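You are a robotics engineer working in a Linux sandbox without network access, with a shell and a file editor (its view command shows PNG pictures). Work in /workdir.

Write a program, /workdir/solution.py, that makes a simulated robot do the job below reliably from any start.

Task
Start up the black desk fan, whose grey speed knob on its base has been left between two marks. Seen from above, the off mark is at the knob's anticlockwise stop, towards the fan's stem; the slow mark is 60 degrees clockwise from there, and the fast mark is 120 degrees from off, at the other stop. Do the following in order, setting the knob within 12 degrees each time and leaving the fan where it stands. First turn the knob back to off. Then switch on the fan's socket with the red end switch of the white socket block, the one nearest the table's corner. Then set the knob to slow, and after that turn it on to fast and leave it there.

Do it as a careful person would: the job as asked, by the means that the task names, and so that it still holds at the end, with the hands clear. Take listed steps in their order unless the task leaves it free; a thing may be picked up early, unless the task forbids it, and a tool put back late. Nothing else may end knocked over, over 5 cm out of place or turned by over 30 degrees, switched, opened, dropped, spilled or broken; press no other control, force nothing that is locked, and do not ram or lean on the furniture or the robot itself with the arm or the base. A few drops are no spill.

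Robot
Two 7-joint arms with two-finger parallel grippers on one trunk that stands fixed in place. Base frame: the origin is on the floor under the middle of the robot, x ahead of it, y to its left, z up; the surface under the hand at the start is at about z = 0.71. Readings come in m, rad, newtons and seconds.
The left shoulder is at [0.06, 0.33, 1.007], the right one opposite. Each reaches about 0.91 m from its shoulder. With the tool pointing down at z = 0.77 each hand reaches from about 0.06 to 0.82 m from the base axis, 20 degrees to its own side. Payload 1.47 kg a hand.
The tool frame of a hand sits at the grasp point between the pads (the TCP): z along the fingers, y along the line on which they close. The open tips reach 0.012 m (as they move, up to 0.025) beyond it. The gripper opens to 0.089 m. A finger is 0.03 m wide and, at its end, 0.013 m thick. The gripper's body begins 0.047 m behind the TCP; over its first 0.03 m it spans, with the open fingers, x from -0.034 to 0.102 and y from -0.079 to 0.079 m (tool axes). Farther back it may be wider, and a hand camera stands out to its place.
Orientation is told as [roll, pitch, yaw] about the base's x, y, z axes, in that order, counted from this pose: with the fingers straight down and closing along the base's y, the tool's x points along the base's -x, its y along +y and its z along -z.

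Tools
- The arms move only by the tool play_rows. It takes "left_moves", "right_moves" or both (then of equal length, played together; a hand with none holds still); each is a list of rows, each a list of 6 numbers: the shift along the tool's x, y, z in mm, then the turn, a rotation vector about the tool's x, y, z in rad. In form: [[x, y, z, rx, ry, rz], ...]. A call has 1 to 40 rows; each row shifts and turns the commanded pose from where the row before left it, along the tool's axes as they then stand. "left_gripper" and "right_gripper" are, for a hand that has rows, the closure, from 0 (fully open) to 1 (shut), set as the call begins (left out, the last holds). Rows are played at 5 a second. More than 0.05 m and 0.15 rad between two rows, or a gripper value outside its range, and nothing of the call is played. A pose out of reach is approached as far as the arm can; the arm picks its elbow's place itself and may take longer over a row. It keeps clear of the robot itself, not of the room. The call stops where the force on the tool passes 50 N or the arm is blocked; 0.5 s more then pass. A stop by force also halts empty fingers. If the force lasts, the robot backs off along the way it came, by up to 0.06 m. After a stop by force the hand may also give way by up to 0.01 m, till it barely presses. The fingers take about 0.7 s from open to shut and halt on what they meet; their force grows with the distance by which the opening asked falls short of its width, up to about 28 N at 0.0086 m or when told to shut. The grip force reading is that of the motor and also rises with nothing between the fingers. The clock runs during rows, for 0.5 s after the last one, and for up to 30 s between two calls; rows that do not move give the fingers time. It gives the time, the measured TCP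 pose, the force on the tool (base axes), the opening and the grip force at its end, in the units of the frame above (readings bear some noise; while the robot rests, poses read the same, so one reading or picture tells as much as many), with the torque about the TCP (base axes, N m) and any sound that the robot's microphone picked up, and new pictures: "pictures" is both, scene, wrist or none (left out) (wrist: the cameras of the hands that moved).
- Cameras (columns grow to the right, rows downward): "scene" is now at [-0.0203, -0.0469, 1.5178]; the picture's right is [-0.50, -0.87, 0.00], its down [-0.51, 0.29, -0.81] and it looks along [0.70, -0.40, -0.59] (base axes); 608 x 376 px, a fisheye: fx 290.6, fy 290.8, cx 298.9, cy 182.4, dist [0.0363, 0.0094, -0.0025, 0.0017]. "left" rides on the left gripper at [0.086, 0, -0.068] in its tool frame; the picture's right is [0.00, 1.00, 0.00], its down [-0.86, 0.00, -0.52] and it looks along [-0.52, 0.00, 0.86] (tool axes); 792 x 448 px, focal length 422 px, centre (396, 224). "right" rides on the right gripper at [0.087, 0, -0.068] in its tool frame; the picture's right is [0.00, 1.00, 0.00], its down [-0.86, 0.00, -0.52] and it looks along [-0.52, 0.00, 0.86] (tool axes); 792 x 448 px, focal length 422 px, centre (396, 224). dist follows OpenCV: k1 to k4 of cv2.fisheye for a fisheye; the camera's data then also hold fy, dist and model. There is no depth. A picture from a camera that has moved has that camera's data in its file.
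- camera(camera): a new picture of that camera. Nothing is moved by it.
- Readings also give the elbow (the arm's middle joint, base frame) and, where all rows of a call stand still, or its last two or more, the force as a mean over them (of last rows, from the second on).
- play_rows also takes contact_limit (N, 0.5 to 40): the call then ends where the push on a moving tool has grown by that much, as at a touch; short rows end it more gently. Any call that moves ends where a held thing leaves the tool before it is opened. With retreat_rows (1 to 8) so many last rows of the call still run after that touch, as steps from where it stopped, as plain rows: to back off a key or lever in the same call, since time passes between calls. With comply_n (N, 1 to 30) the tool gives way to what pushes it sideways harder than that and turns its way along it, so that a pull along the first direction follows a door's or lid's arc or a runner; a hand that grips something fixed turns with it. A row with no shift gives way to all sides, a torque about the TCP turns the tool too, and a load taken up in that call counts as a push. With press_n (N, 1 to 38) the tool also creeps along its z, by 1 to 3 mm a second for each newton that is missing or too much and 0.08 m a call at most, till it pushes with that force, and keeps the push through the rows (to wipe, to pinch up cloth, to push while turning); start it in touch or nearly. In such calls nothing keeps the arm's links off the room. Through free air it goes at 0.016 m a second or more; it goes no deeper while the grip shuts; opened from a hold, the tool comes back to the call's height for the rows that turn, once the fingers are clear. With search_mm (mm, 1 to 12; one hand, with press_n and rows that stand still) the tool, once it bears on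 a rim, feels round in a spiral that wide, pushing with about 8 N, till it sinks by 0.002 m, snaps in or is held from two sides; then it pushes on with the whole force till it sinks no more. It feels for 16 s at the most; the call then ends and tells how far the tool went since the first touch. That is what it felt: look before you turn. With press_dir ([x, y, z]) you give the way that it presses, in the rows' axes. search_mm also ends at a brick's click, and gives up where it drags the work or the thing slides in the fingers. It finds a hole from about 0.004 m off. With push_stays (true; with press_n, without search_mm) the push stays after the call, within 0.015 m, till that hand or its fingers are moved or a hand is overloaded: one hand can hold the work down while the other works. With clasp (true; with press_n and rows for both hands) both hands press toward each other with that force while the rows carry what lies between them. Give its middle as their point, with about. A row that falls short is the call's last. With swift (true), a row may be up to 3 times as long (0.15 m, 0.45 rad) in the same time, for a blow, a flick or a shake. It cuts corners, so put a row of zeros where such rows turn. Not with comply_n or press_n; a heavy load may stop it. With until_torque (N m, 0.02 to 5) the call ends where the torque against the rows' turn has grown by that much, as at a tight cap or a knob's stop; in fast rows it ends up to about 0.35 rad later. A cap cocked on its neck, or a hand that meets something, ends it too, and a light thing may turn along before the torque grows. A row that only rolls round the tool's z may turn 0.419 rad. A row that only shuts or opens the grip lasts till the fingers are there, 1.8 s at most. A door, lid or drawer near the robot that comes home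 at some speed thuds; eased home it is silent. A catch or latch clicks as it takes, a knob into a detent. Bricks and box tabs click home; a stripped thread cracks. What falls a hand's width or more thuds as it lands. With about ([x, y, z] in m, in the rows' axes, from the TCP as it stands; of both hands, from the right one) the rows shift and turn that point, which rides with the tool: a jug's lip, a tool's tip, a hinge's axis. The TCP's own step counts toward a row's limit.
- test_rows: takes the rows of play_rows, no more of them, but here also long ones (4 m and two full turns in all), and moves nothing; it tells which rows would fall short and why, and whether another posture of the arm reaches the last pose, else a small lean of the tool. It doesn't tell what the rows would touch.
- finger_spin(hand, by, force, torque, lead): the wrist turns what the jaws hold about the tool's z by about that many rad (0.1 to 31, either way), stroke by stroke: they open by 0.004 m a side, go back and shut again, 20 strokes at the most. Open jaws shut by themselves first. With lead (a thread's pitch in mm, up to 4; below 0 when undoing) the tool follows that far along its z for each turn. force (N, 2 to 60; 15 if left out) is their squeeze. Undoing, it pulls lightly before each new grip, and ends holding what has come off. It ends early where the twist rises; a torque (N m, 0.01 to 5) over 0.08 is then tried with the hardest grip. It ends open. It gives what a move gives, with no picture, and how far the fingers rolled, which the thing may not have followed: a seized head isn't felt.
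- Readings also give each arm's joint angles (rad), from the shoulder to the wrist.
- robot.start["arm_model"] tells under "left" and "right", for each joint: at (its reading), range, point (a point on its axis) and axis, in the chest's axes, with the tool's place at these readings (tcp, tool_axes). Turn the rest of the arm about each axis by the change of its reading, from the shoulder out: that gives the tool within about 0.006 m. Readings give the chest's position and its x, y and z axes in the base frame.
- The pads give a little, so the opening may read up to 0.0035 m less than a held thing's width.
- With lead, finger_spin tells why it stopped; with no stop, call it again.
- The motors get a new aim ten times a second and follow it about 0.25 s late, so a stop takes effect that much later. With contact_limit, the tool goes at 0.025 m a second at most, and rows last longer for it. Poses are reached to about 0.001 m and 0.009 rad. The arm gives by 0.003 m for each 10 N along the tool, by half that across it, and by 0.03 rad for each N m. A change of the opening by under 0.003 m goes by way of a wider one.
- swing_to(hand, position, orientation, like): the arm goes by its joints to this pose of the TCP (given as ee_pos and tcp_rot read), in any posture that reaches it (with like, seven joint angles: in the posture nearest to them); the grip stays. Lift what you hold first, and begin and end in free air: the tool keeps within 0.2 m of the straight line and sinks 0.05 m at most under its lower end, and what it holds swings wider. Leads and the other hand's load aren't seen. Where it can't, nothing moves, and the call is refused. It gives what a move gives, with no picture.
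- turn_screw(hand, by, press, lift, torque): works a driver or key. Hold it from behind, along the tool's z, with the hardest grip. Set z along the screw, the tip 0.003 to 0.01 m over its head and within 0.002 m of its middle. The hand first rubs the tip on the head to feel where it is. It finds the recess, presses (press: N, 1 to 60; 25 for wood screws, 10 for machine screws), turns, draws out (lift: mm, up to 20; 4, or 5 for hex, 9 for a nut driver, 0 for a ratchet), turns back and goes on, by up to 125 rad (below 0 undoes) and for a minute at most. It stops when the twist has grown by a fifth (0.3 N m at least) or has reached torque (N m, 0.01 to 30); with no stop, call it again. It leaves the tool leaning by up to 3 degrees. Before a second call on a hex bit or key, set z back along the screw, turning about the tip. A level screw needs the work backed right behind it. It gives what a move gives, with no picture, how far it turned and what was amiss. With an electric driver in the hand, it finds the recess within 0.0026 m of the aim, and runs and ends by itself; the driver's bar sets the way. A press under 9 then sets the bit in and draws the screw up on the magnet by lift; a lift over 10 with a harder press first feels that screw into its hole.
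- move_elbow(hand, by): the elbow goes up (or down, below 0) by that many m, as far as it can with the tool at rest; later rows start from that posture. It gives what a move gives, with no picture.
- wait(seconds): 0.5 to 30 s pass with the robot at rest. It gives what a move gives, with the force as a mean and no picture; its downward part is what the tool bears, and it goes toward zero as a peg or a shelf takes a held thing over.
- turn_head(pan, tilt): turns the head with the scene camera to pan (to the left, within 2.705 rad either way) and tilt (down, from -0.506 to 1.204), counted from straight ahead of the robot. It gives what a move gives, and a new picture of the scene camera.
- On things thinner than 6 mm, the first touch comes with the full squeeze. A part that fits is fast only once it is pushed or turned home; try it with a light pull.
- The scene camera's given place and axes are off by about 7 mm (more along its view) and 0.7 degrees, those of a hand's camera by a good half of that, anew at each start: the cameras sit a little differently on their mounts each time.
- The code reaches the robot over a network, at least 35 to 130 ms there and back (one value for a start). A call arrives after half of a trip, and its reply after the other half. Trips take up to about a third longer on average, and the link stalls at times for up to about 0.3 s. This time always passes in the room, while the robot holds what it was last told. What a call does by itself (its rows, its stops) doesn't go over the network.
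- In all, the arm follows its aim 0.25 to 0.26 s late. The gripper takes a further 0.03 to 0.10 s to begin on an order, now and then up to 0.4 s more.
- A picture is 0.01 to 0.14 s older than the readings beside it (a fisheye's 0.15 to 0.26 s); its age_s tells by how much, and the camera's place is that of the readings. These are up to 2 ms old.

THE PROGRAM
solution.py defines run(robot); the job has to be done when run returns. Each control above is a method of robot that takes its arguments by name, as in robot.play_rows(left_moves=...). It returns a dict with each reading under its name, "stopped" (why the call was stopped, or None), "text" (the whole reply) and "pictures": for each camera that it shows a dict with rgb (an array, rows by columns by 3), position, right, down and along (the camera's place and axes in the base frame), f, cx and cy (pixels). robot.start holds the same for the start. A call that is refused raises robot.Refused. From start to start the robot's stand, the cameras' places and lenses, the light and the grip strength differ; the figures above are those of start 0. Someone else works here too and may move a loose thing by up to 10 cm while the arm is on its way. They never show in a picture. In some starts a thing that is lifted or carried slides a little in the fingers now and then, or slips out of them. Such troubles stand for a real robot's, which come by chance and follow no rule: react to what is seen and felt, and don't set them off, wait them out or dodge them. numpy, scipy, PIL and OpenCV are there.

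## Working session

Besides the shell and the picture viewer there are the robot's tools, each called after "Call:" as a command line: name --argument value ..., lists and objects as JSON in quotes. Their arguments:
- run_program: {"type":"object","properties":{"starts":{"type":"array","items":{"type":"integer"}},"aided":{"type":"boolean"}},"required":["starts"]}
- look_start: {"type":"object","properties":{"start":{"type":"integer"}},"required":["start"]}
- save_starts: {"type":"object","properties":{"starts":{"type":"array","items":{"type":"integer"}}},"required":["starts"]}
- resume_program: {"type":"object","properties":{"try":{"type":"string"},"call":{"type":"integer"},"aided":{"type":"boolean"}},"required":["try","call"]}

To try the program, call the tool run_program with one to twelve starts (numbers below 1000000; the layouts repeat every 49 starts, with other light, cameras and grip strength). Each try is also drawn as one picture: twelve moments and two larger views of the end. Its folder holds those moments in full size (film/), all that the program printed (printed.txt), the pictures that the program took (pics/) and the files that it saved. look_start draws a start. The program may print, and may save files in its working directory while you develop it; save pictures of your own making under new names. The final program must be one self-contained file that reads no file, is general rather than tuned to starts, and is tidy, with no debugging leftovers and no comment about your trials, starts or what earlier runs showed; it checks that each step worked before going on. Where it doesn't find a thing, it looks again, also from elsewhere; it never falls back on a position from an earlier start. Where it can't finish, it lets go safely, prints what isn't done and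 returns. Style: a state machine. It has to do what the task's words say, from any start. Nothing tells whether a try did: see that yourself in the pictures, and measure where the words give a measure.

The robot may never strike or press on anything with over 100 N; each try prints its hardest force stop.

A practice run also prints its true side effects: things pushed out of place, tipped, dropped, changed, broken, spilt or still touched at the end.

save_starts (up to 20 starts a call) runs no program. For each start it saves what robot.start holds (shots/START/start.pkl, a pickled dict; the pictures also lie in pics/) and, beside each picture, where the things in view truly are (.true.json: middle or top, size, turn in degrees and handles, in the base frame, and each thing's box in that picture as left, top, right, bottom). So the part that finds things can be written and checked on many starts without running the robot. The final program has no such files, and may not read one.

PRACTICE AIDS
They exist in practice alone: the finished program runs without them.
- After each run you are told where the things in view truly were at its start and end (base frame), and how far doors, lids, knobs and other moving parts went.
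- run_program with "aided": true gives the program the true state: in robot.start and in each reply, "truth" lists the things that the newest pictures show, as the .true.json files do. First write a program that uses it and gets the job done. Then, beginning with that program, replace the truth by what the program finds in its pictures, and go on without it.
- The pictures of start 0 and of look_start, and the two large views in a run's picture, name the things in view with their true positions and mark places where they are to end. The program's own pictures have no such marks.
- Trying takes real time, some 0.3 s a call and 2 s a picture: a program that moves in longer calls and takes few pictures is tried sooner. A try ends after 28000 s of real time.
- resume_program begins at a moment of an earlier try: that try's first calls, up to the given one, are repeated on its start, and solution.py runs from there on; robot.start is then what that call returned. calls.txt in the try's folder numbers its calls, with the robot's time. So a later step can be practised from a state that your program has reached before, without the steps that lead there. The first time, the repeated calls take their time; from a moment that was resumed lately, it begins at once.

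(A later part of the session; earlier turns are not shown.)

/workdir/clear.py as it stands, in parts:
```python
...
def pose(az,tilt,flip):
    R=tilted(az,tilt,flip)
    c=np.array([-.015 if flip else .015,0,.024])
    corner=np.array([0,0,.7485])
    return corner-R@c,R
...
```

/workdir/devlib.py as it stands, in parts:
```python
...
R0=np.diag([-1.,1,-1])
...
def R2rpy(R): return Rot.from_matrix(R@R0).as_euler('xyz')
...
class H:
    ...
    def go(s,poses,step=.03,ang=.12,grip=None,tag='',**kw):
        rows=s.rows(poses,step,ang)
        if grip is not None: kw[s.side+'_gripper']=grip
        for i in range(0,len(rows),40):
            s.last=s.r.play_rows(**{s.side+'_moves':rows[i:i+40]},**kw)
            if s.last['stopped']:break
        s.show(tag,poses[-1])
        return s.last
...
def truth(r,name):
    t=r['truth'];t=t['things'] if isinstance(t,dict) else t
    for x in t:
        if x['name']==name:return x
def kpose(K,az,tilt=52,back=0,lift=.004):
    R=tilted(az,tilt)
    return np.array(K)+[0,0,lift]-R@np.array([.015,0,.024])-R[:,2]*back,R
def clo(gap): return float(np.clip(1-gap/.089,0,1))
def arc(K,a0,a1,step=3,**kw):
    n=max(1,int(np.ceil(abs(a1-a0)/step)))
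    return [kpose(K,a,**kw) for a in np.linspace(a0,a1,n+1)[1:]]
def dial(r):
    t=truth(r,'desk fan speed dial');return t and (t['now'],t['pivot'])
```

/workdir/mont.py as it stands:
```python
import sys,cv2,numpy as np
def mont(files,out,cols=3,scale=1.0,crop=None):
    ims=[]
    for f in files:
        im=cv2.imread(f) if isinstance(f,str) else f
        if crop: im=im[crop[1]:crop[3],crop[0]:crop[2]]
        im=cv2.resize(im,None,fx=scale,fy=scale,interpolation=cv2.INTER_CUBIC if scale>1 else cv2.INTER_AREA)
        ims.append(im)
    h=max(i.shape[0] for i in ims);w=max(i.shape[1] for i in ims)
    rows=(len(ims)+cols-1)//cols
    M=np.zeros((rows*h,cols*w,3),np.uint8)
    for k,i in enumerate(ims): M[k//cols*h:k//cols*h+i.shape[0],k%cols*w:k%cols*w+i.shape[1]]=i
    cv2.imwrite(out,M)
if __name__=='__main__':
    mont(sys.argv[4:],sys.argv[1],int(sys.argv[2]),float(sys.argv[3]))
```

```bash
cd /workdir; sed -e 's/{"left joints allow[^}]*}//' runs/006_start4/printed.txt | grep -v '^\(left\|right\|chest\|head\)'; python3 mont.py v/a.png 2 1 runs/006_start4/pics/0{0[1-9],[1-9]?}_left.png
```

```text
swing t 5.1 p [0.6926 0.1101 0.8752] err [-0.1  0.1  0.1] [ 0.1 -0.2  0. ] F [0.1, 0.6, 0.3] M [-0.01, -0.01, 0.0] gap 0.0889 0.0 q [-0.213, 0.579, 0.595, 1.855, 1.381, 0.22, 1.155] stop None {}
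time_s: 5.1
pre t 7.3 p [0.7442 0.0384 0.8092] err [1.8 0.9 1.8] [-0.3  0.2 -0.1] F [-0.1, -0.8, 0.5] M [0.03, 0.0, 0.01] gap 0.0487 0.1 q [-0.007, 0.976, 0.663, 1.41, 1.651, -0.115, 0.902] stop None 
in t 10.8 p [0.7716 0.0103 0.7772] err [-1.  -1.9  0.6] [ 0.2 -0.2  0.2] F [0.1, -1.5, -0.6] M [0.02, 0.01, 0.0] gap 0.0487 0.0 q [0.173, 1.093, 0.487, 1.251, 1.389, -0.059, 1.243] stop None 
(30.0, [0.78, 0.006, 0.746])
grip t 12.5 p [0.7725 0.0117 0.777 ] err [ 0.9  1.4 -0.2] [ 0.1 -0.  -0.3] F [3.9, -0.5, 0.5] M [-0.13, 0.17, 0.01] gap 0.0311 16.9 q [0.171, 1.091, 0.483, 1.253, 1.386, -0.052, 1.244] stop None 
(30.0, [0.78, 0.006, 0.746])
(30.0, [0.78, 0.006, 0.746])
cw 135 t 13.6 p [0.7732 0.0124 0.7771] err [ 0.  -0.4  0.5] [-0.1 -0.2  0.3] F [5.7, -1.3, 0.5] M [-0.13, -0.09, -0.01] gap 0.0311 16.4 q [0.168, 1.07, 0.431, 1.279, 1.312, 0.061, 1.293] stop None 
(34.7, [0.78, 0.006, 0.746])
cw 130 t 14.6 p [0.7737 0.0128 0.7771] err [-0.1 -0.6  0.5] [ 0.  0. -0.] F [4.1, -0.9, 1.2] M [0.03, -0.28, 0.04] gap 0.0311 16.5 q [0.166, 1.061, 0.377, 1.281, 1.229, 0.182, 1.337] stop None 
(39.9, [0.78, 0.006, 0.746])
cw 125 t 15.5 p [0.7746 0.0135 0.7768] err [ 0.2 -0.4  0.2] [-0.  -0.  -0.2] F [3.7, -1.1, 3.7] M [0.0, -0.29, 0.04] gap 0.0311 16.6 q [0.157, 1.066, 0.344, 1.264, 1.159, 0.293, 1.353] stop None 
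(45.1, [0.78, 0.006, 0.746])
cw 120 t 16.5 p [0.7751 0.0141 0.777 ] err [-0.1 -0.3  0.4] [-0.  -0.   0.2] F [3.9, -0.6, 5.2] M [-0.02, -0.09, 0.03] gap 0.0311 16.8 q [0.148, 1.079, 0.318, 1.229, 1.098, 0.394, 1.361] stop None 
(49.8, [0.78, 0.006, 0.746])
cw 115 t 17.5 p [0.7759 0.0143 0.7771] err [-0.  -0.5  0.5] [ 0.   0.  -0.2] F [4.4, -0.9, 5.2] M [0.07, -0.16, 0.0] gap 0.0311 16.5 q [0.14, 1.107, 0.293, 1.169, 1.028, 0.513, 1.368] stop None 
(55.3, [0.78, 0.006, 0.746])
open t 19.3 p [0.7758 0.0143 0.7769] err [-0.1  0.  -0.2] [-0.1 -0.  -0. ] F [0.0, 0.5, 0.0] M [0.02, -0.01, -0.01] gap 0.0478 0.0 q [0.14, 1.107, 0.293, 1.169, 1.028, 0.513, 1.368] stop None 
(60.6, [0.78, 0.006, 0.746])
back t 21.7 p [0.77   0.0145 0.7729] err [-2.6  2.3 -3.7] [-0.   0.3  0.2] F [-0.2, 0.0, -0.4] M [0.02, -0.02, 0.03] gap 0.0478 0.0 q [0.155, 1.096, 0.504, 1.258, 1.401, -0.061, 1.218] stop None 
grip t 23.2 p [0.77   0.0141 0.7736] err [ 0.  -0.4  0.7] [0.  0.  0.1] F [0.5, 0.2, 2.0] M [-0.15, 0.12, 0.03] gap 0.0315 16.6 q [0.155, 1.096, 0.506, 1.26, 1.403, -0.063, 1.218] stop None 
(60.2, [0.78, 0.006, 0.746])
cw 135 t 24.2 p [0.7709 0.0149 0.7734] err [-2.3  2.1 -3.2] [ 0.1  0.3 -0.3] F [-6.5, 4.9, 1.2] M [-0.08, 0.12, -0.04] gap 0.0315 17.3 q [0.166, 1.066, 0.421, 1.292, 1.302, 0.077, 1.304] stop None 
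(65.8, [0.78, 0.006, 0.746])
cw 130 t 25.3 p [0.7746 0.0148 0.7732] err [ 0.8  1.4 -3.4] [0.1 0.2 0.1] F [-1.6, 3.4, -3.0] M [0.13, 0.11, 0.0] gap 0.0315 16.9 q [0.166, 1.068, 0.374, 1.278, 1.227, 0.182, 1.339] stop None 
(69.1, [0.783, 0.005, 0.746])
cw 125 t 26.2 p [0.7752 0.0149 0.7746] err [ 0.8  1.  -2. ] [ 0.5 -0.   0.4] F [-1.9, 5.0, -6.5] M [0.15, -0.01, 0.03] gap 0.0315 16.9 q [0.164, 1.068, 0.337, 1.26, 1.157, 0.283, 1.36] stop None 
(74.0, [0.783, 0.004, 0.747])
cw 120 t 27.2 p [0.776  0.0141 0.7777] err [ 0.8 -0.3  1.1] [ 0.2 -0.6 -0.3] F [0.8, 3.4, -6.4] M [0.29, -0.13, 0.02] gap 0.0315 16.7 q [0.147, 1.08, 0.318, 1.225, 1.094, 0.398, 1.351] stop None 
(80.8, [0.783, 0.003, 0.75])
cw 115 t 28.2 p [0.7763 0.0145 0.7767] err [ 0.4 -0.3  0.1] [-0.1  0.   0.3] F [2.4, 3.1, -6.9] M [0.12, -0.17, 0.04] gap 0.0315 17.0 q [0.14, 1.105, 0.295, 1.175, 1.035, 0.504, 1.368] stop None 
(85.5, [0.782, 0.003, 0.749])
open t 29.6 p [0.776  0.0137 0.7775] err [-0.3 -0.8  0.8] [ 0.1 -0.2 -0.2] F [0.8, -0.7, 0.1] M [-0.02, 0.02, 0.02] gap 0.0483 0.0 q [0.141, 1.103, 0.295, 1.175, 1.031, 0.504, 1.368] stop None 
(85.6, [0.782, 0.004, 0.746])
out t 31.2 p [0.7421 0.083  0.8418] err [-0.5 -3.2  3.6] [-0.7  0.2 -0.1] F [0.2, 0.4, 0.3] M [0.01, 0.03, 0.0] gap 0.0483 0.1 q [-0.026, 0.81, 0.328, 1.51, 1.096, 0.572, 1.272] stop None 
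(85.6, [0.782, 0.004, 0.746])
```

View /workdir/v/a.png

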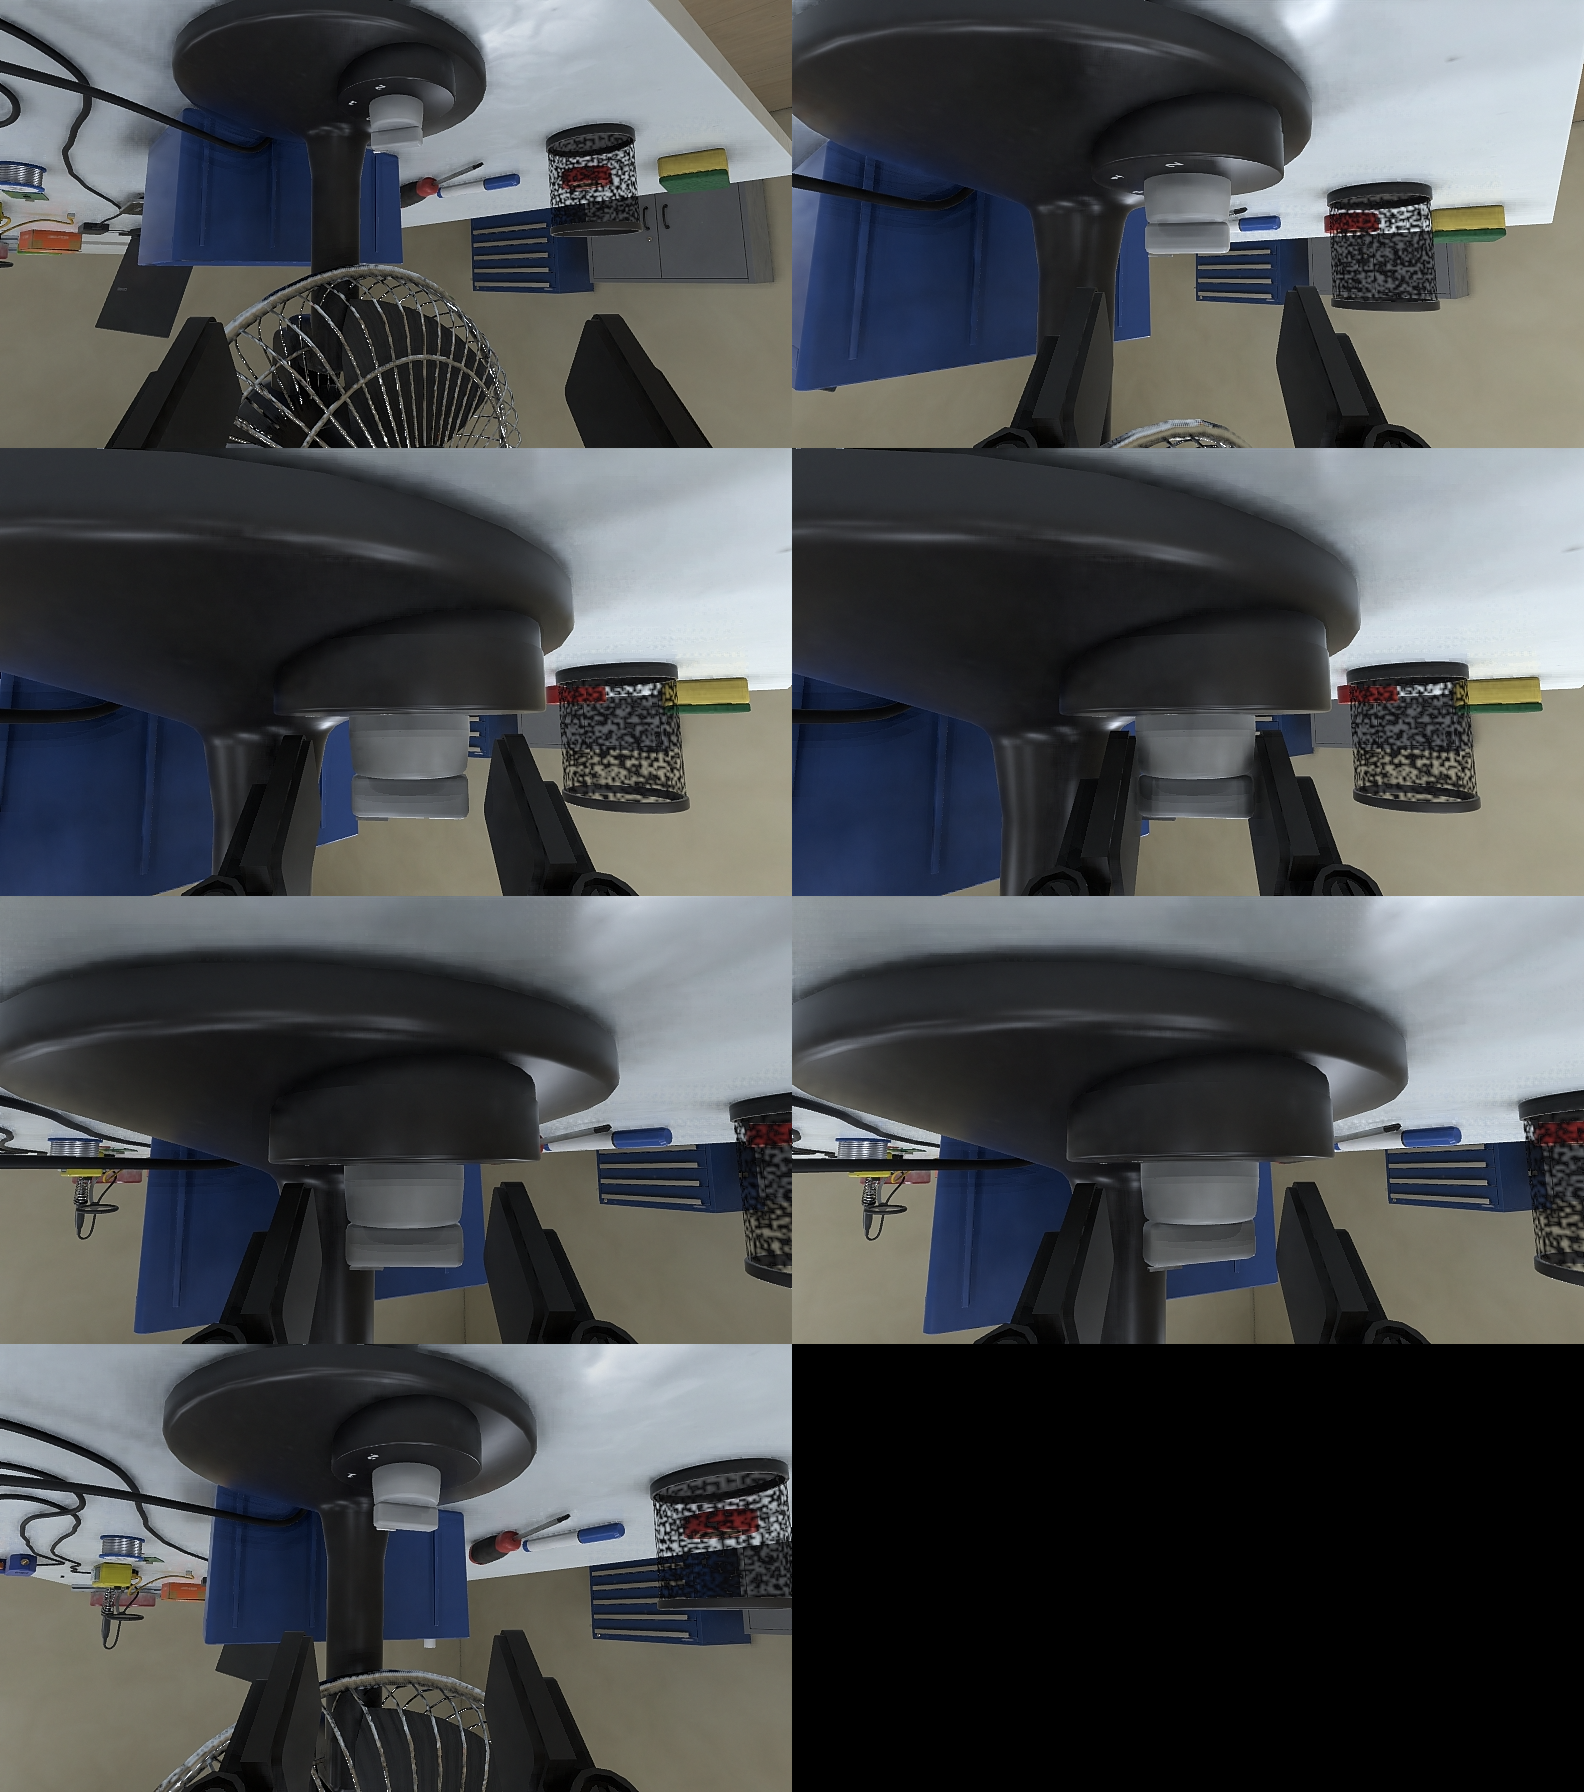

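```bash
cd /workdir; cat >> devlib.py <<'E'
class C(H):
    """keeps its own commanded pose"""
    def sync(s): s.cp,s.cR=s.p,s.R
    def rows(s,poses,step=.03,ang=.12):
        p,R=s.cp,s.cR;rows=[]
        for p1,R1 in poses:
            rv=Rot.from_matrix(R.T@R1).as_rotvec();d=np.array(p1)-p
            n=int(max(1,np.ceil(np.linalg.norm(d)/step),np.ceil(np.linalg.norm(rv)/ang)))
            for i in range(n):
                rows.append([float(v) for v in np.r_[R.T@d/n*1000,rv/n]])
                R=R@Rot.from_rotvec(rv/n).as_matrix()
            p=np.array(p1)
        s.cp,s.cR=p,R
        return rows
    def swing(s,pose,like):
        p,R=pose
        s.last=s.r.swing_to(hand=s.side,position=list(map(float,p)),orientation=list(map(float,R2rpy(R))),like=like);s.show('swing',pose);s.cp,s.cR=p,R
    def show(s,tag,pose=None):
        L=s.last;k=s.side;e=''
        if pose is not None: e='err %s %s'%(np.round((s.p-pose[0])*1000,1),np.round(np.degrees(Rot.from_matrix(s.R@pose[1].T).as_rotvec()),1))
        print('%-8s'%tag,'t',L['time_s'],e,'F',L[k+'_ft_force'],'M',L[k+'_moment'],'gap',L[k+'_finger_gap'],L[k+'_gripper_force'],'q',np.round(L[k+'_joint angles'],2),L['stopped'] or '',{a:b for a,b in L.items() if not a.startswith(('left_','right_','chest','head','time_s','text','pictures','stopped','truth','left joints allow'))} or '', dial(L) if 'truth' in L else '')
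E
cat > ex3.py <<'E'
def run(robot):
    h=C(robot)
    K=np.array(truth(robot.start,'desk fan speed dial')['pivot'])
    h.swing(kpose(K,130,back=.16),[.2,.9,.4,1.4,1,.3,1.5])
    h.go([kpose(K,140,back=.05)],grip=clo(.048),tag='pre')
    h.go([(h.cp,h.cR)]*3,tag='hold')
    h.go([kpose(K,140)],tag='in',contact_limit=5)
    h.go([(h.cp,h.cR)]*3,tag='hold')
    for i in range(2):
        h.go(arc(K,140,116),tag='cw')
        h.go(arc(K,116,140),tag='ccw')
    h.go(arc(K,140,116),tag='cw lim',contact_limit=5)
    h.go(arc(K,116,140),tag='ccw lim',contact_limit=5)
    h.go(arc(K,140,128),tag='cw')
    h.go(arc(K,128,116),tag='cw')
    h.go(arc(K,116,128),tag='ccw')
    for d in ([0,0,1],[0,0,1],[0,0,1],[0,0,-1],[0,0,-1],[0,0,-1],[1,0,0],[1,0,0],[-1,0,0],[-1,0,0],[0,1,0],[0,1,0],[0,-1,0],[0,-1,0]):
        h.go([(h.cp+np.array(d)*.001,h.cR)],tag=str(d))
    h.go([kpose(K,128,back=.1)],tag='out')
    h.go([kpose(K,128)],tag='in')
    h.go([kpose(K,128,back=.1)],tag='out')
E
cat devlib.py ex3.py > solution.py
```

```text
(no output)
```

Call:
run_program --starts '[3,2]' --aided true

```text
start 3: the program ran to its end; ended at 45 s after 31 calls; force stops 0; side effects: none; picture: runs/007_start3/film.png
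truly, at the start (base frame, m): desk fan speed dial middle [0.83, 0.006, 0.757], turned to 30.0 degrees (shut 0.0, open 120.0); fourth socket switch middle [0.395, 0.0, 0.75], turned to -10.0 degrees (shut -10.0, open 10.0); glue gun plug middle [0.465, -0.18, 0.758], turned 90.0 degrees; soldering iron plug middle [0.465, -0.27, 0.758], turned 90.0 degrees; second socket switch middle [0.395, -0.18, 0.75], turned to -10.0 degrees (shut -10.0, open 10.0); laptop adapter plug middle [0.465, -0.09, 0.758], turned 90.0 degrees; first socket switch middle [0.395, -0.27, 0.75], turned to -10.0 degrees (shut -10.0, open 10.0); third socket switch middle [0.395, -0.09, 0.75], turned to -10.0 degrees (shut -10.0, open 10.0); desk fan plug middle [0.465, 0.0, 0.758], turned 90.0 degrees; desk fan cord middle [0.673, -0.08, 0.749]
truly, at the end (base frame, m): desk fan speed dial middle [0.83, 0.006, 0.757], turned to 30.0 degrees (shut 0.0, open 120.0); fourth socket switch middle [0.395, 0.0, 0.75], turned to -10.0 degrees (shut -10.0, open 10.0); desk fan middle [0.83, -0.065, 0.909], turned 180.0 degrees; desk fan vanes middle [0.83, -0.023, 0.975], turned to 0.3 degrees (shut 0.0, open 180.0); desk fan cord middle [0.673, -0.08, 0.749]; glue gun plug middle [0.465, -0.18, 0.758], turned 90.0 degrees; soldering iron plug middle [0.465, -0.27, 0.758], turned 90.0 degrees; second socket switch middle [0.395, -0.18, 0.75], turned to -10.0 degrees (shut -10.0, open 10.0); laptop adapter plug middle [0.465, -0.09, 0.758], turned 90.0 degrees; first socket switch middle [0.395, -0.27, 0.75], turned to -10.0 degrees (shut -10.0, open 10.0); third socket switch middle [0.395, -0.09, 0.75], turned to -10.0 degrees (shut -10.0, open 10.0); desk fan plug middle [0.465, 0.0, 0.758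], turned 90.0 degrees; pen pot middle [1.09, 0.0, 0.759], turned 90.0 degrees; parts bin middle [0.87, -0.24, 0.772], turned 90.0 degrees
truly, parts that move: desk fan speed dial turns from 0 (shut) to 120 (open) degrees: 30 at the start, 30 to 30 on the way, 30 at the end; fourth socket switch turns from -10 (shut) to 10 (open) degrees: -10 at the start, -10 to -10 on the way, -10 at the end; second socket switch turns from -10 (shut) to 10 (open) degrees: -10 at the start, -10 to -10 on the way, -10 at the end; first socket switch turns from -10 (shut) to 10 (open) degrees: -10 at the start, -10 to -10 on the way, -10 at the end; third socket switch turns from -10 (shut) to 10 (open) degrees: -10 at the start, -10 to -10 on the way, -10 at the end; desk fan vanes turns from 0 (shut) to 180 (open) degrees: 0.3 at the start, 0.3 to 0.3 on the way, 0.3 at the end
3 -0.5 -0.4] [ 0.1 -0.2 -0.1] F [0.2, -0.2, 0.1] M [0.02, -0.03, -0.03] gap 0.0476 0.0 q [0.22 1.23 0.25 0.96 0.96 0.35 1.63]   (30.0, [0.83, 0.006, 0.746])
[0, 0, -1] t 33.1 err [-0.2 -0.5 -0.1] [ 0.1 -0.2 -0.1] F [-0.1, -0.5, -0.1] M [0.01, 0.0, -0.01] gap 0.0476 0.0 q [0.22 1.23 0.26 0.96 0.96 0.35 1.63]   (30.0, [0.83, 0.006, 0.746])
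[0, 0, -1] t 33.8 err [-0.5  0.8  0.3] [ 0.1 -0.2  0. ] F [-0.3, -0.1, 0.7] M [0.04, 0.03, -0.01] gap 0.0476 0.1 q [0.22 1.23 0.26 0.97 0.96 0.35 1.63]   (30.0, [0.83, 0.006, 0.746])
[1, 0, 0] t 34.6 err [-0.9 -0.2  0.4] [ 0.1 -0.2  0. ] F [0.5, 1.3, 0.0] M [0.03, 0.02, 0.0] gap 0.0476 0.0 q [0.23 1.24 0.25 0.96 0.96 0.35 1.63]   (30.0, [0.83, 0.006, 0.746])
[1, 0, 0] t 35.4 err [-0.7  0.4  0.6] [ 0.1 -0.2  0. ] F [0.9, 0.6, -0.6] M [0.02, -0.03, 0.0] gap 0.048 0.1 q [0.23 1.24 0.25 0.95 0.96 0.36 1.64]   (30.0, [0.83, 0.006, 0.746])
[-1, 0, 0] t 36.1 err [-0.9  1.  -1. ] [ 0.1 -0.1  0. ] F [0.2, 0.0, 0.4] M [0.02, 0.0, 0.03] gap 0.0475 0.1 q [0.22 1.24 0.26 0.96 0.96 0.35 1.63]   (30.0, [0.83, 0.006, 0.746])
[-1, 0, 0] t 36.9 err [-1.   0.5  0.3] [ 0.1 -0.1  0. ] F [-1.0, -0.2, 0.2] M [0.02, 0.01, 0.0] gap 0.0475 0.0 q [0.22 1.23 0.26 0.97 0.96 0.35 1.63]   (30.0, [0.83, 0.006, 0.746])
[0, 1, 0] t 37.6 err [-0.5  0.6  0.3] [ 0.1 -0.1 -0.1] F [0.5, -0.4, 0.0] M [0.0, 0.02, -0.05] gap 0.0484 0.1 q [0.22 1.23 0.26 0.97 0.96 0.35 1.62]   (30.0, [0.83, 0.006, 0.746])
[0, 1, 0] t 38.4 err [-1.3 -0.1  0.6] [ 0.1 -0.1  0. ] F [-0.3, -0.1, -0.7] M [0.01, -0.02, -0.01] gap 0.0484 0.0 q [0.22 1.23 0.26 0.98 0.96 0.35 1.62]   (30.0, [0.83, 0.006, 0.746])
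[0, -1, 0] t 39.3 err [-0.7 -0.  -0.7] [ 0.2 -0.1 -0.1] F [0.6, -0.1, 0.4] M [0.01, -0.03, 0.0] gap 0.0476 0.0 q [0.22 1.23 0.26 0.97 0.96 0.35 1.62]   (30.0, [0.83, 0.006, 0.746])
[0, -1, 0] t 40.1 err [-1.  -0.1 -0.6] [ 0.1 -0.2 -0.1] F [0.1, 0.4, -0.4] M [-0.01, 0.03, 0.01] gap 0.0476 0.1 q [0.22 1.23 0.26 0.97 0.96 0.35 1.63]   (30.0, [0.83, 0.006, 0.746])
out      t 41.6 err [ 1.   1.  -0.9] [ 0.2 -0.2  0.1] F [0.6, -0.4, 0.2] M [-0.02, 0.0, 0.01] gap 0.0478 0.1 q [0.02 0.88 0.39 1.44 1.11 0.3  1.4 ]   (30.0, [0.83, 0.006, 0.746])
in       t 43.7 err [0.7 1.9 0.4] [ 0.1 -0.2 -0.1] F [0.8, -0.3, 0.3] M [0.0, 0.01, 0.0] gap 0.0478 0.1 q [0.22 1.24 0.26 0.96 0.96 0.35 1.63]   (30.0, [0.83, 0.006, 0.746])
out      t 45.1 err [-1.1  0.7 -0.3] [ 0.1 -0.2  0. ] F [0.1, -0.4, -0.2] M [0.0, -0.03, 0.06] gap 0.0474 0.0 q [0.01 0.87 0.39 1.45 1.12 0.3  1.4 ]   (30.0, [0.83, 0.006, 0.746])

start 2: the program ran to its end; ended at 49 s after 31 calls; force stops 0; side effects: none; picture: runs/007_start2/film.png
truly, at the start (base frame, m): desk fan speed dial middle [0.73, 0.006, 0.757], turned to 30.0 degrees (shut 0.0, open 120.0); fourth socket switch middle [0.295, 0.0, 0.75], turned to -10.0 degrees (shut -10.0, open 10.0); glue gun plug middle [0.365, -0.18, 0.758], turned 90.0 degrees; laptop adapter plug middle [0.365, -0.09, 0.758], turned 90.0 degrees; soldering iron plug middle [0.365, -0.27, 0.758], turned 90.0 degrees; desk fan vanes middle [0.73, -0.023, 0.975], turned to 0.3 degrees (shut 0.0, open 180.0); desk fan plug middle [0.365, 0.0, 0.758], turned 90.0 degrees; second socket switch middle [0.295, -0.18, 0.75], turned to -10.0 degrees (shut -10.0, open 10.0); desk fan cord middle [0.573, -0.08, 0.749]; third socket switch middle [0.295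, -0.09, 0.75], turned to -10.0 degrees (shut -10.0, open 10.0); first socket switch middle [0.295, -0.27, 0.75], turned to -10.0 degrees (shut -10.0, open 10.0); desk fan middle [0.73, -0.065, 0.909], turned 180.0 degrees
truly, at the end (base frame, m): desk fan speed dial middle [0.774, 0.014, 0.757], turned to 0.6 degrees (shut 0.0, open 120.0); fourth socket switch middle [0.295, 0.0, 0.75], turned to -10.0 degrees (shut -10.0, open 10.0); desk fan middle [0.756, -0.054, 0.909], turned 165.0 degrees; desk fan cord middle [0.578, -0.064, 0.747]; desk fan vanes middle [0.767, -0.013, 0.975], turned to 0.5 degrees (shut 0.0, open 180.0); glue gun plug middle [0.365, -0.18, 0.758], turned 90.0 degrees; laptop adapter plug middle [0.365, -0.09, 0.758], turned 90.0 degrees; desk fan plug middle [0.365, 0.0, 0.758], turned 90.0 degrees; soldering iron plug middle [0.365, -0.27, 0.758], turned 90.0 degrees; parts bin middle [0.77, -0.24, 0.772], turned 90.0 degrees; pen pot middle [0.99, 0.0, 0.759], turned 90.0 degrees; second socket switch middle [0.295, -0.18, 0.75], turned to -10.0 degrees (shut -10.0, open 10.0); third socket switch middle [0.295, -0.09, 0.75], turned to -10.0 degrees (shut -10.0, open 10.0); first socket switch middle [0.295, -0.27, 0.75], turned to -10.0 degrees (shut -10.0, open 10.0)
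truly, parts that move: desk fan speed dial turns from 0 (shut) to 120 (open) degrees: 30 at the start, -0 to 30 on the way, 0.6 at the end; fourth socket switch turns from -10 (shut) to 10 (open) degrees: -10 at the start, -10 to -10 on the way, -10 at the end; desk fan vanes turns from 0 (shut) to 180 (open) degrees: 0.3 at the start, 0.3 to 0.5 on the way, 0.5 at the end; second socket switch turns from -10 (shut) to 10 (open) degrees: -10 at the start, -10 to -10 on the way, -10 at the end; third socket switch turns from -10 (shut) to 10 (open) degrees: -10 at the start, -10 to -10 on the way, -10 at the end; first socket switch turns from -10 (shut) to 10 (open) degrees: -10 at the start, -10 to -10 on the way, -10 at the end
 0.0 q [-0.15  1.16  0.95  1.45  1.37 -0.25  0.87]   (0.6, [0.774, 0.014, 0.746])
[0, 0, -1] t 34.8 err [-0.6  1.9 -0.3] [0.4 0.1 6. ] F [1.1, 0.4, 0.0] M [0.03, 0.01, 0.02] gap 0.0477 0.0 q [-0.16  1.16  0.96  1.45  1.36 -0.26  0.87]   (0.6, [0.774, 0.014, 0.746])
[0, 0, -1] t 35.6 err [-0.3  2.2  0.1] [0.4 0.1 5.9] F [-0.1, 0.0, 0.8] M [-0.01, 0.0, 0.0] gap 0.0477 0.0 q [-0.16  1.17  0.96  1.45  1.36 -0.26  0.87]   (0.6, [0.774, 0.014, 0.746])
[1, 0, 0] t 36.5 err [-1.4  2.2  0. ] [0.4 0.1 5.9] F [0.1, 0.2, -0.1] M [-0.02, -0.02, -0.02] gap 0.0477 0.2 q [-0.16  1.17  0.96  1.45  1.36 -0.26  0.87]   (0.6, [0.774, 0.014, 0.746])
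[1, 0, 0] t 37.5 err [-0.2  1.9  1.1] [0.4 0.1 5.9] F [-0.3, -0.2, 0.3] M [0.01, 0.02, 0.02] gap 0.0477 0.0 q [-0.14  1.15  0.93  1.44  1.38 -0.23  0.88]   (0.6, [0.774, 0.014, 0.746])
[-1, 0, 0] t 39.2 err [-0.8  2.  -0.7] [0.4 0.  6. ] F [-0.2, -0.2, 0.0] M [0.02, 0.0, -0.03] gap 0.0477 0.0 q [-0.16  1.18  0.98  1.44  1.35 -0.26  0.87]   (0.6, [0.774, 0.014, 0.746])
[-1, 0, 0] t 40.0 err [-0.7  2.   0.2] [0.4 0.  6.1] F [0.3, 0.2, 0.7] M [-0.02, 0.04, 0.0] gap 0.0477 0.1 q [-0.17  1.18  0.99  1.45  1.35 -0.27  0.86]   (0.6, [0.774, 0.014, 0.746])
[0, 1, 0] t 41.1 err [-1.3  2.  -0.5] [ 0.3 -0.1  6.1] F [-0.2, 0.0, 0.2] M [0.0, 0.01, 0.02] gap 0.0477 0.1 q [-0.19  1.22  1.04  1.44  1.36 -0.31  0.8 ]   (0.6, [0.774, 0.014, 0.746])
[0, 1, 0] t 41.9 err [-1.5  2.3 -0.6] [ 0.3 -0.1  6.1] F [-0.6, -0.4, 0.0] M [0.0, -0.01, -0.02] gap 0.0477 0.1 q [-0.2   1.22  1.04  1.44  1.36 -0.31  0.8 ]   (0.6, [0.774, 0.014, 0.746])
[0, -1, 0] t 42.8 err [-1.5  1.8 -0.3] [ 0.3 -0.1  6. ] F [0.1, -0.8, 0.4] M [-0.01, -0.02, -0.01] gap 0.0477 0.1 q [-0.19  1.21  1.04  1.44  1.37 -0.3   0.8 ]   (0.6, [0.774, 0.014, 0.746])
[0, -1, 0] t 44.4 err [-1.2  1.8  0.3] [0.3 0.  6. ] F [-0.2, 0.2, 0.6] M [-0.01, 0.0, 0.01] gap 0.0477 0.0 q [-0.18  1.21  1.03  1.44  1.37 -0.3   0.8 ]   (0.6, [0.774, 0.014, 0.746])
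out      t 45.8 err [-7.9 -3.6  0.7] [0.4 0.  6. ] F [-0.7, -0.8, 0.0] M [0.0, -0.01, 0.0] gap 0.0477 0.0 q [-0.55  1.15  1.32  1.86  1.22 -0.47  0.9 ]   (0.6, [0.774, 0.014, 0.746])
in       t 47.3 err [-0.1  1.6  0.1] [ 0.2 -0.1  6.1] F [0.3, 0.6, 0.3] M [-0.04, 0.0, -0.02] gap 0.0477 0.0 q [-0.18  1.21  1.03  1.43  1.38 -0.3   0.79]   (0.6, [0.774, 0.014, 0.746])
out      t 48.7 err [-8.  -3.4  1.6] [ 0.4 -0.1  6.1] F [0.3, -0.1, -0.9] M [0.01, 0.01, -0.02] gap 0.0477 0.0 q [-0.56  1.16  1.34  1.85  1.22 -0.49  0.88]   (0.6, [0.774, 0.014, 0.746])
```

```bash
cd /workdir; head -16 runs/007_start3/printed.txt; echo; head -18 runs/007_start2/printed.txt
```

```text
swing    t 5.4 err [-0.5 -0.4 -0.6] [ 0.  -0.1  0.1] F [0.1, -1.2, 0.4] M [-0.05, 0.01, 0.04] gap 0.0888 0.1 q [-0.11  0.69  0.48  1.67  1.19  0.27  1.34]   (30.0, [0.83, 0.006, 0.746])
pre      t 6.7 err [-1.9 -0.5  1.1] [ 0.1 -0.2 -0.2] F [1.2, -0.6, 0.6] M [0.01, 0.04, 0.0] gap 0.0479 0.1 q [0.15 1.02 0.41 1.31 1.18 0.03 1.48]   (30.0, [0.83, 0.006, 0.746])
hold     t 7.9 err [-2.2 -0.5  0.5] [ 0.1 -0.2 -0.2] F [-0.4, 0.0, 1.1] M [-0.03, 0.0, -0.02] gap 0.0481 0.1 q [0.15 1.02 0.41 1.31 1.19 0.03 1.48]   (30.0, [0.83, 0.006, 0.746])
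in       t 10.5 err [-3.5 -0.  -0.4] [ 0.1 -0.2 -0.2] F [-0.3, 0.1, -0.2] M [-0.01, -0.01, -0.03] gap 0.0481 0.1 q [0.29 1.2  0.25 1.05 1.07 0.11 1.69]   (30.0, [0.83, 0.006, 0.746])
hold     t 11.6 err [-3.6 -0.  -0.1] [ 0.1 -0.2 -0.3] F [0.6, 0.0, -0.1] M [0.04, 0.0, 0.02] gap 0.0481 0.0 q [0.29 1.2  0.25 1.05 1.07 0.11 1.69]   (30.0, [0.83, 0.006, 0.746])
cw       t 13.8 err [-1.1  1.2 -1.4] [-0.1  0.  -0.1] F [0.3, 0.1, -0.5] M [-0.02, 0.03, -0.03] gap 0.0477 0.1 q [0.19 1.35 0.22 0.74 0.86 0.65 1.6 ]   (30.0, [0.83, 0.006, 0.746])
ccw      t 16.1 err [-0.5  1.2  0.5] [-0.1 -0.3  0.1] F [0.3, -0.2, 0.5] M [0.02, 0.0, 0.0] gap 0.0479 0.0 q [0.29 1.2  0.25 1.03 1.06 0.12 1.7 ]   (30.0, [0.83, 0.006, 0.746])
cw       t 18.3 err [-1.   1.   0.3] [-0.1  0.1 -0.1] F [-0.2, -0.2, -0.4] M [0.02, 0.01, -0.01] gap 0.0479 0.1 q [0.19 1.34 0.23 0.74 0.86 0.65 1.61]   (30.0, [0.83, 0.006, 0.746])
ccw      t 20.6 err [-0.4  0.6  1.1] [0.1 0.2 0.1] F [0.1, -0.8, 0.6] M [0.0, 0.0, 0.0] gap 0.0474 0.0 q [0.3  1.2  0.22 1.03 1.04 0.13 1.74]   (30.0, [0.83, 0.006, 0.746])
cw lim   t 22.9 err [-0.6  0.5 -0.4] [0.1 0.  0. ] F [0.2, -0.9, 0.8] M [-0.04, -0.01, 0.02] gap 0.0474 0.1 q [0.19 1.35 0.23 0.74 0.85 0.65 1.61]   (30.0, [0.83, 0.006, 0.746])
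ccw lim  t 25.1 err [-0.7  0.7  0.7] [ 0.  -0.1 -0.1] F [-0.5, -0.1, 0.1] M [0.0, -0.01, 0.01] gap 0.0474 0.1 q [0.29 1.2  0.24 1.03 1.05 0.12 1.72]   (30.0, [0.83, 0.006, 0.746])
cw       t 26.5 err [-0.4  0.8  0.1] [ 0.2 -0.1 -0.1] F [0.1, 0.2, -0.2] M [-0.01, -0.02, -0.01] gap 0.0474 0.1 q [0.22 1.23 0.25 0.96 0.96 0.35 1.63]   (30.0, [0.83, 0.006, 0.746])
cw       t 27.9 err [-0.7  0.2 -0.2] [ 0.2 -0.   0.3] F [-0.1, 0.1, 0.1] M [0.02, 0.03, -0.01] gap 0.0474 0.1 q [0.19 1.34 0.23 0.74 0.85 0.64 1.61]   (30.0, [0.83, 0.006, 0.746])
ccw      t 29.2 err [ 0.1  0.2 -0.2] [ 0.1 -0.1 -0. ] F [0.8, 0.9, 0.2] M [-0.07, 0.02, -0.01] gap 0.0482 0.0 q [0.22 1.24 0.26 0.96 0.96 0.35 1.63]   (30.0, [0.83, 0.006, 0.746])
[0, 0, 1] t 30.0 err [ 0.1 -0.1  0.1] [ 0.1 -0.2 -0.1] F [0.4, 0.3, -0.6] M [0.0, -0.01, 0.02] gap 0.0482 0.0 q [0.22 1.23 0.25 0.96 0.96 0.35 1.63]   (30.0, [0.83, 0.006, 0.746])
[0, 0, 1] t 30.8 err [-0.2 -0.3  0. ] [ 0.1 -0.2  0. ] F [-0.1, -0.5, -0.6] M [0.0, 0.04, 0.02] gap 0.0482 0.0 q [0.22 1.23 0.25 0.96 0.96 0.35 1.63]   (30.0, [0.83, 0.006, 0.746])

swing    t 4.9 err [-0.3  0.3  0.3] [-0.2 -0.1 -0.2] F [-1.3, 0.4, 0.0] M [-0.01, 0.0, 0.0] gap 0.0886 0.0 q [-0.34  0.49  0.74  2.01  1.6   0.19  0.94]   (30.0, [0.774, 0.014, 0.746])
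pre      t 6.4 err [ 0.9 -0.1 -0.5] [-0.3  0.   0.1] F [-0.3, -0.3, 0.4] M [0.0, -0.05, -0.04] gap 0.0482 0.1 q [0.13 0.78 0.4  1.57 2.3  0.05 0.46]   (30.0, [0.774, 0.014, 0.746])
hold     t 7.6 err [ 0.3 -0.3 -0.5] [-0.2  0.1  0.1] F [-0.3, -0.4, -0.2] M [-0.01, 0.01, -0.01] gap 0.0482 0.0 q [0.13 0.78 0.4  1.57 2.3  0.05 0.46]   (30.0, [0.774, 0.014, 0.746])
in       t 10.3 err [-0.1  0.3 -0.4] [-0.2  0.1  0.1] F [-0.5, 0.2, 0.0] M [-0.01, -0.02, 0.01] gap 0.0482 0.0 q [ 0.18  0.97  0.42  1.35  2.2  -0.    0.52]   (30.0, [0.774, 0.014, 0.746])
hold     t 11.5 err [ 0.1  0.6 -0.1] [-0.2  0.1  0.1] F [1.1, -0.4, 0.7] M [0.0, -0.02, 0.01] gap 0.0482 0.1 q [ 0.18  0.96  0.42  1.35  2.2  -0.    0.52]   (30.0, [0.774, 0.014, 0.746])
cw       t 13.8 err [-1.   0.   0.2] [-0.   0.1 -0. ] F [-2.3, -0.3, 2.2] M [0.0, -0.04, -0.01] gap 0.0482 0.0 q [0.02 0.98 0.48 1.47 1.12 0.34 1.2 ]  {'heard': 'click'} (1.4, [0.774, 0.014, 0.746])
ccw      t 16.0 err [-0.2  0.7 -0.3] [-0.1 -0.2  0.1] F [-0.4, -0.4, 0.4] M [0.01, -0.02, 0.03] gap 0.0482 0.0 q [ 0.16  0.97  0.44  1.34  2.25 -0.02  0.45]   (0.4, [0.774, 0.014, 0.746])
cw       t 18.5 err [-0.8  2.7  1.2] [ 0.1 -0.3  0.2] F [-2.5, 3.3, 2.1] M [0.08, -0.04, 0.14] gap 0.0487 0.2 q [0.02 0.97 0.47 1.48 1.14 0.34 1.18]   (-0.0, [0.774, 0.014, 0.746])
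ccw      t 21.0 err [-0.4 -0.1  0.5] [ 0.2 -0.   0.1] F [-0.1, 0.1, -0.4] M [-0.02, 0.02, -0.03] gap 0.0477 0.1 q [ 0.14  0.99  0.47  1.32  2.28 -0.04  0.39]   (0.5, [0.774, 0.014, 0.746])
cw lim   t 23.7 err [-1.5  1.7  0.7] [ 0.2 -0.1  6. ] F [-1.9, -0.2, 1.7] M [-0.04, -0.02, -0.01] gap 0.0477 0.1 q [0.11 0.93 0.38 1.49 1.38 0.29 1.09] stopped in row 8 (left hand): the force on the tool changed by as much as was asked; the commanded pose now lies on the row's line, as far along as the tool got  (1.2, [0.774, 0.014, 0.746])
ccw lim  t 25.9 err [-0.2  2.   0.6] [ 0.3 -0.2  6.2] F [-0.4, 0.9, 0.1] M [0.0, 0.03, 0.01] gap 0.0477 0.0 q [0.39 0.92 0.14 1.36 2.45 0.04 0.52]   (0.6, [0.774, 0.014, 0.746])
cw       t 27.5 err [-1.4  2.5 -0.3] [ 0.3 -0.1  6.3] F [0.2, -0.4, -0.7] M [-0.01, -0.02, -0.02] gap 0.0477 0.1 q [ 0.01  1.02  0.66  1.41  1.76 -0.06  0.71]   (0.6, [0.774, 0.014, 0.746])
cw       t 28.9 err [-2.   2.9 -0.4] [0.6 0.2 6.3] F [-1.8, 2.8, 1.3] M [0.05, -0.02, 0.05] gap 0.0477 0.2 q [0.01 0.97 0.54 1.51 1.22 0.19 1.16]   (-0.0, [0.774, 0.014, 0.746])
ccw      t 30.5 err [-0.9  1.8  0.2] [0.4 0.  6.1] F [-0.3, 0.7, 0.1] M [0.0, 0.0, 0.0] gap 0.0477 0.0 q [-0.17  1.18  0.99  1.45  1.34 -0.28  0.86]   (0.6, [0.774, 0.014, 0.746])
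[0, 0, 1] t 31.4 err [-1.   1.9  0. ] [0.4 0.1 5.9] F [-0.1, -0.5, -0.6] M [0.03, 0.03, 0.04] gap 0.0477 0.1 q [-0.16  1.17  0.97  1.45  1.36 -0.26  0.87]   (0.6, [0.774, 0.014, 0.746])
[0, 0, 1] t 32.2 err [-0.9  2.  -0.8] [0.4 0.1 5.9] F [-1.3, 0.6, -0.3] M [-0.01, 0.01, 0.02] gap 0.0477 0.0 q [-0.16  1.17  0.97  1.45  1.36 -0.26  0.87]   (0.6, [0.774, 0.014, 0.746])
[0, 0, 1] t 33.1 err [-1.   1.6 -0.1] [0.4 0.1 5.9] F [0.1, 0.2, 0.2] M [0.08, -0.01, -0.01] gap 0.0477 0.0 q [-0.15  1.15  0.95  1.45  1.37 -0.25  0.87]   (0.6, [0.774, 0.014, 0.746])
[0, 0, -1] t 33.9 err [-0.5  1.9 -0.1] [0.4 0.1 5.9] F [0.2, 0.7, -0.1] M [-0.01, -0.04, -0.04] gap 0.0477 0.0 q [-0.15  1.16  0.95  1.45  1.37 -0.25  0.87]   (0.6, [0.774, 0.014, 0.746])
```

View /workdir/runs/007_start2/film.png

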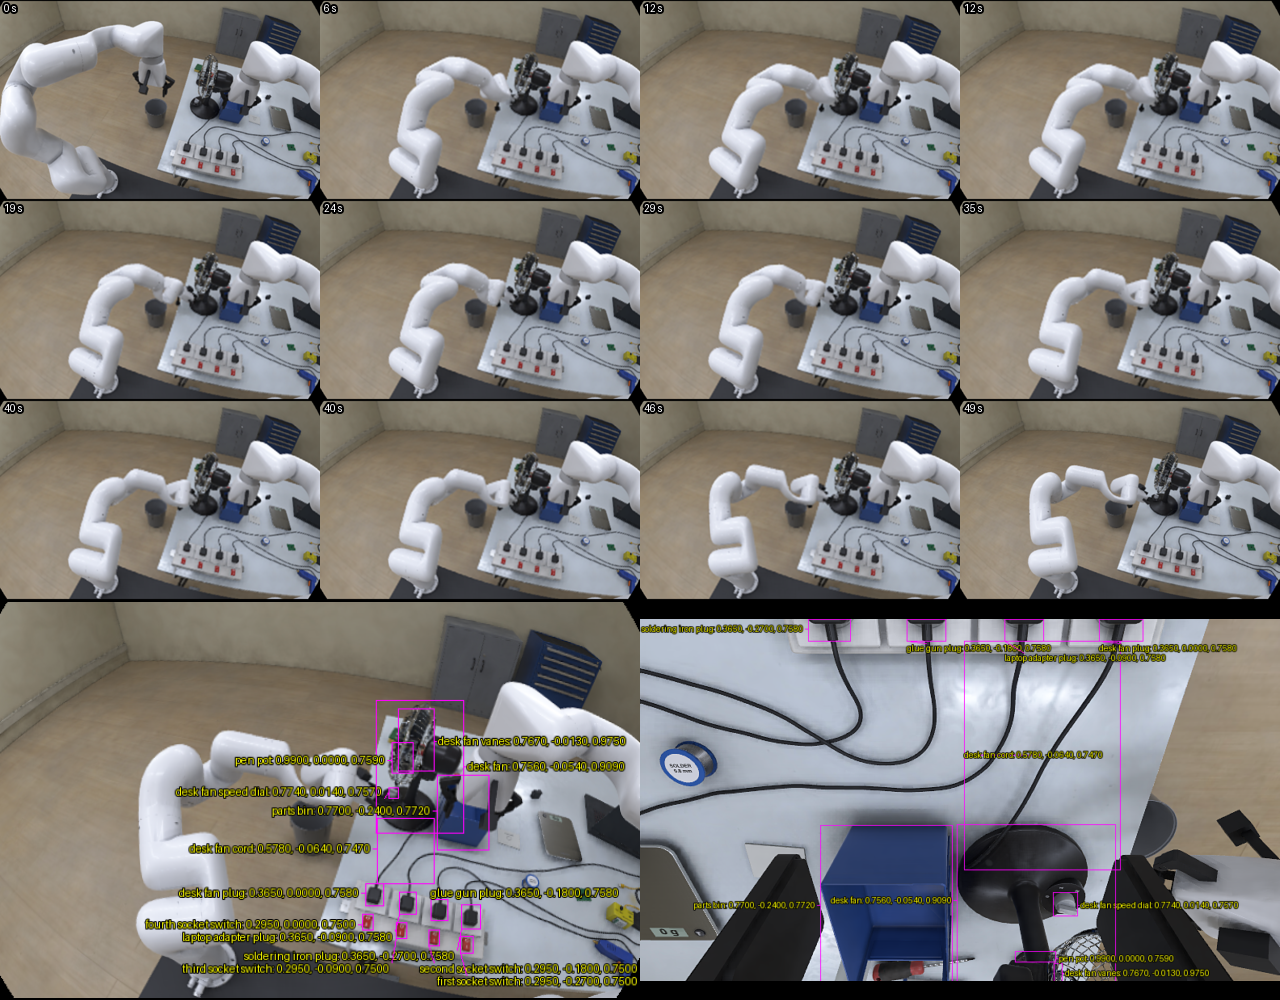

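```bash
cd /workdir; cat > ex4.py <<'E'
def run(robot):
    h=C(robot);h.sync()
    K=np.array(truth(robot.start,'desk fan speed dial')['pivot'])
    robot.turn_head(pan=0,tilt=.75)
    for p in (K+[-.27,.2,.25],K+[-.15,.2,.15],K+[-.08,.14,.08]):
        h.last=robot.play_rows(left_moves=h.rows([(p,R0)]))
        f=truth(h.last,'desk fan')
        print(np.round(np.array(dial(h.last)[1])-K,3),f and f['yaw'],end=' | ')
E
cat devlib.py ex4.py > solution.py
```

```text
(no output)
```

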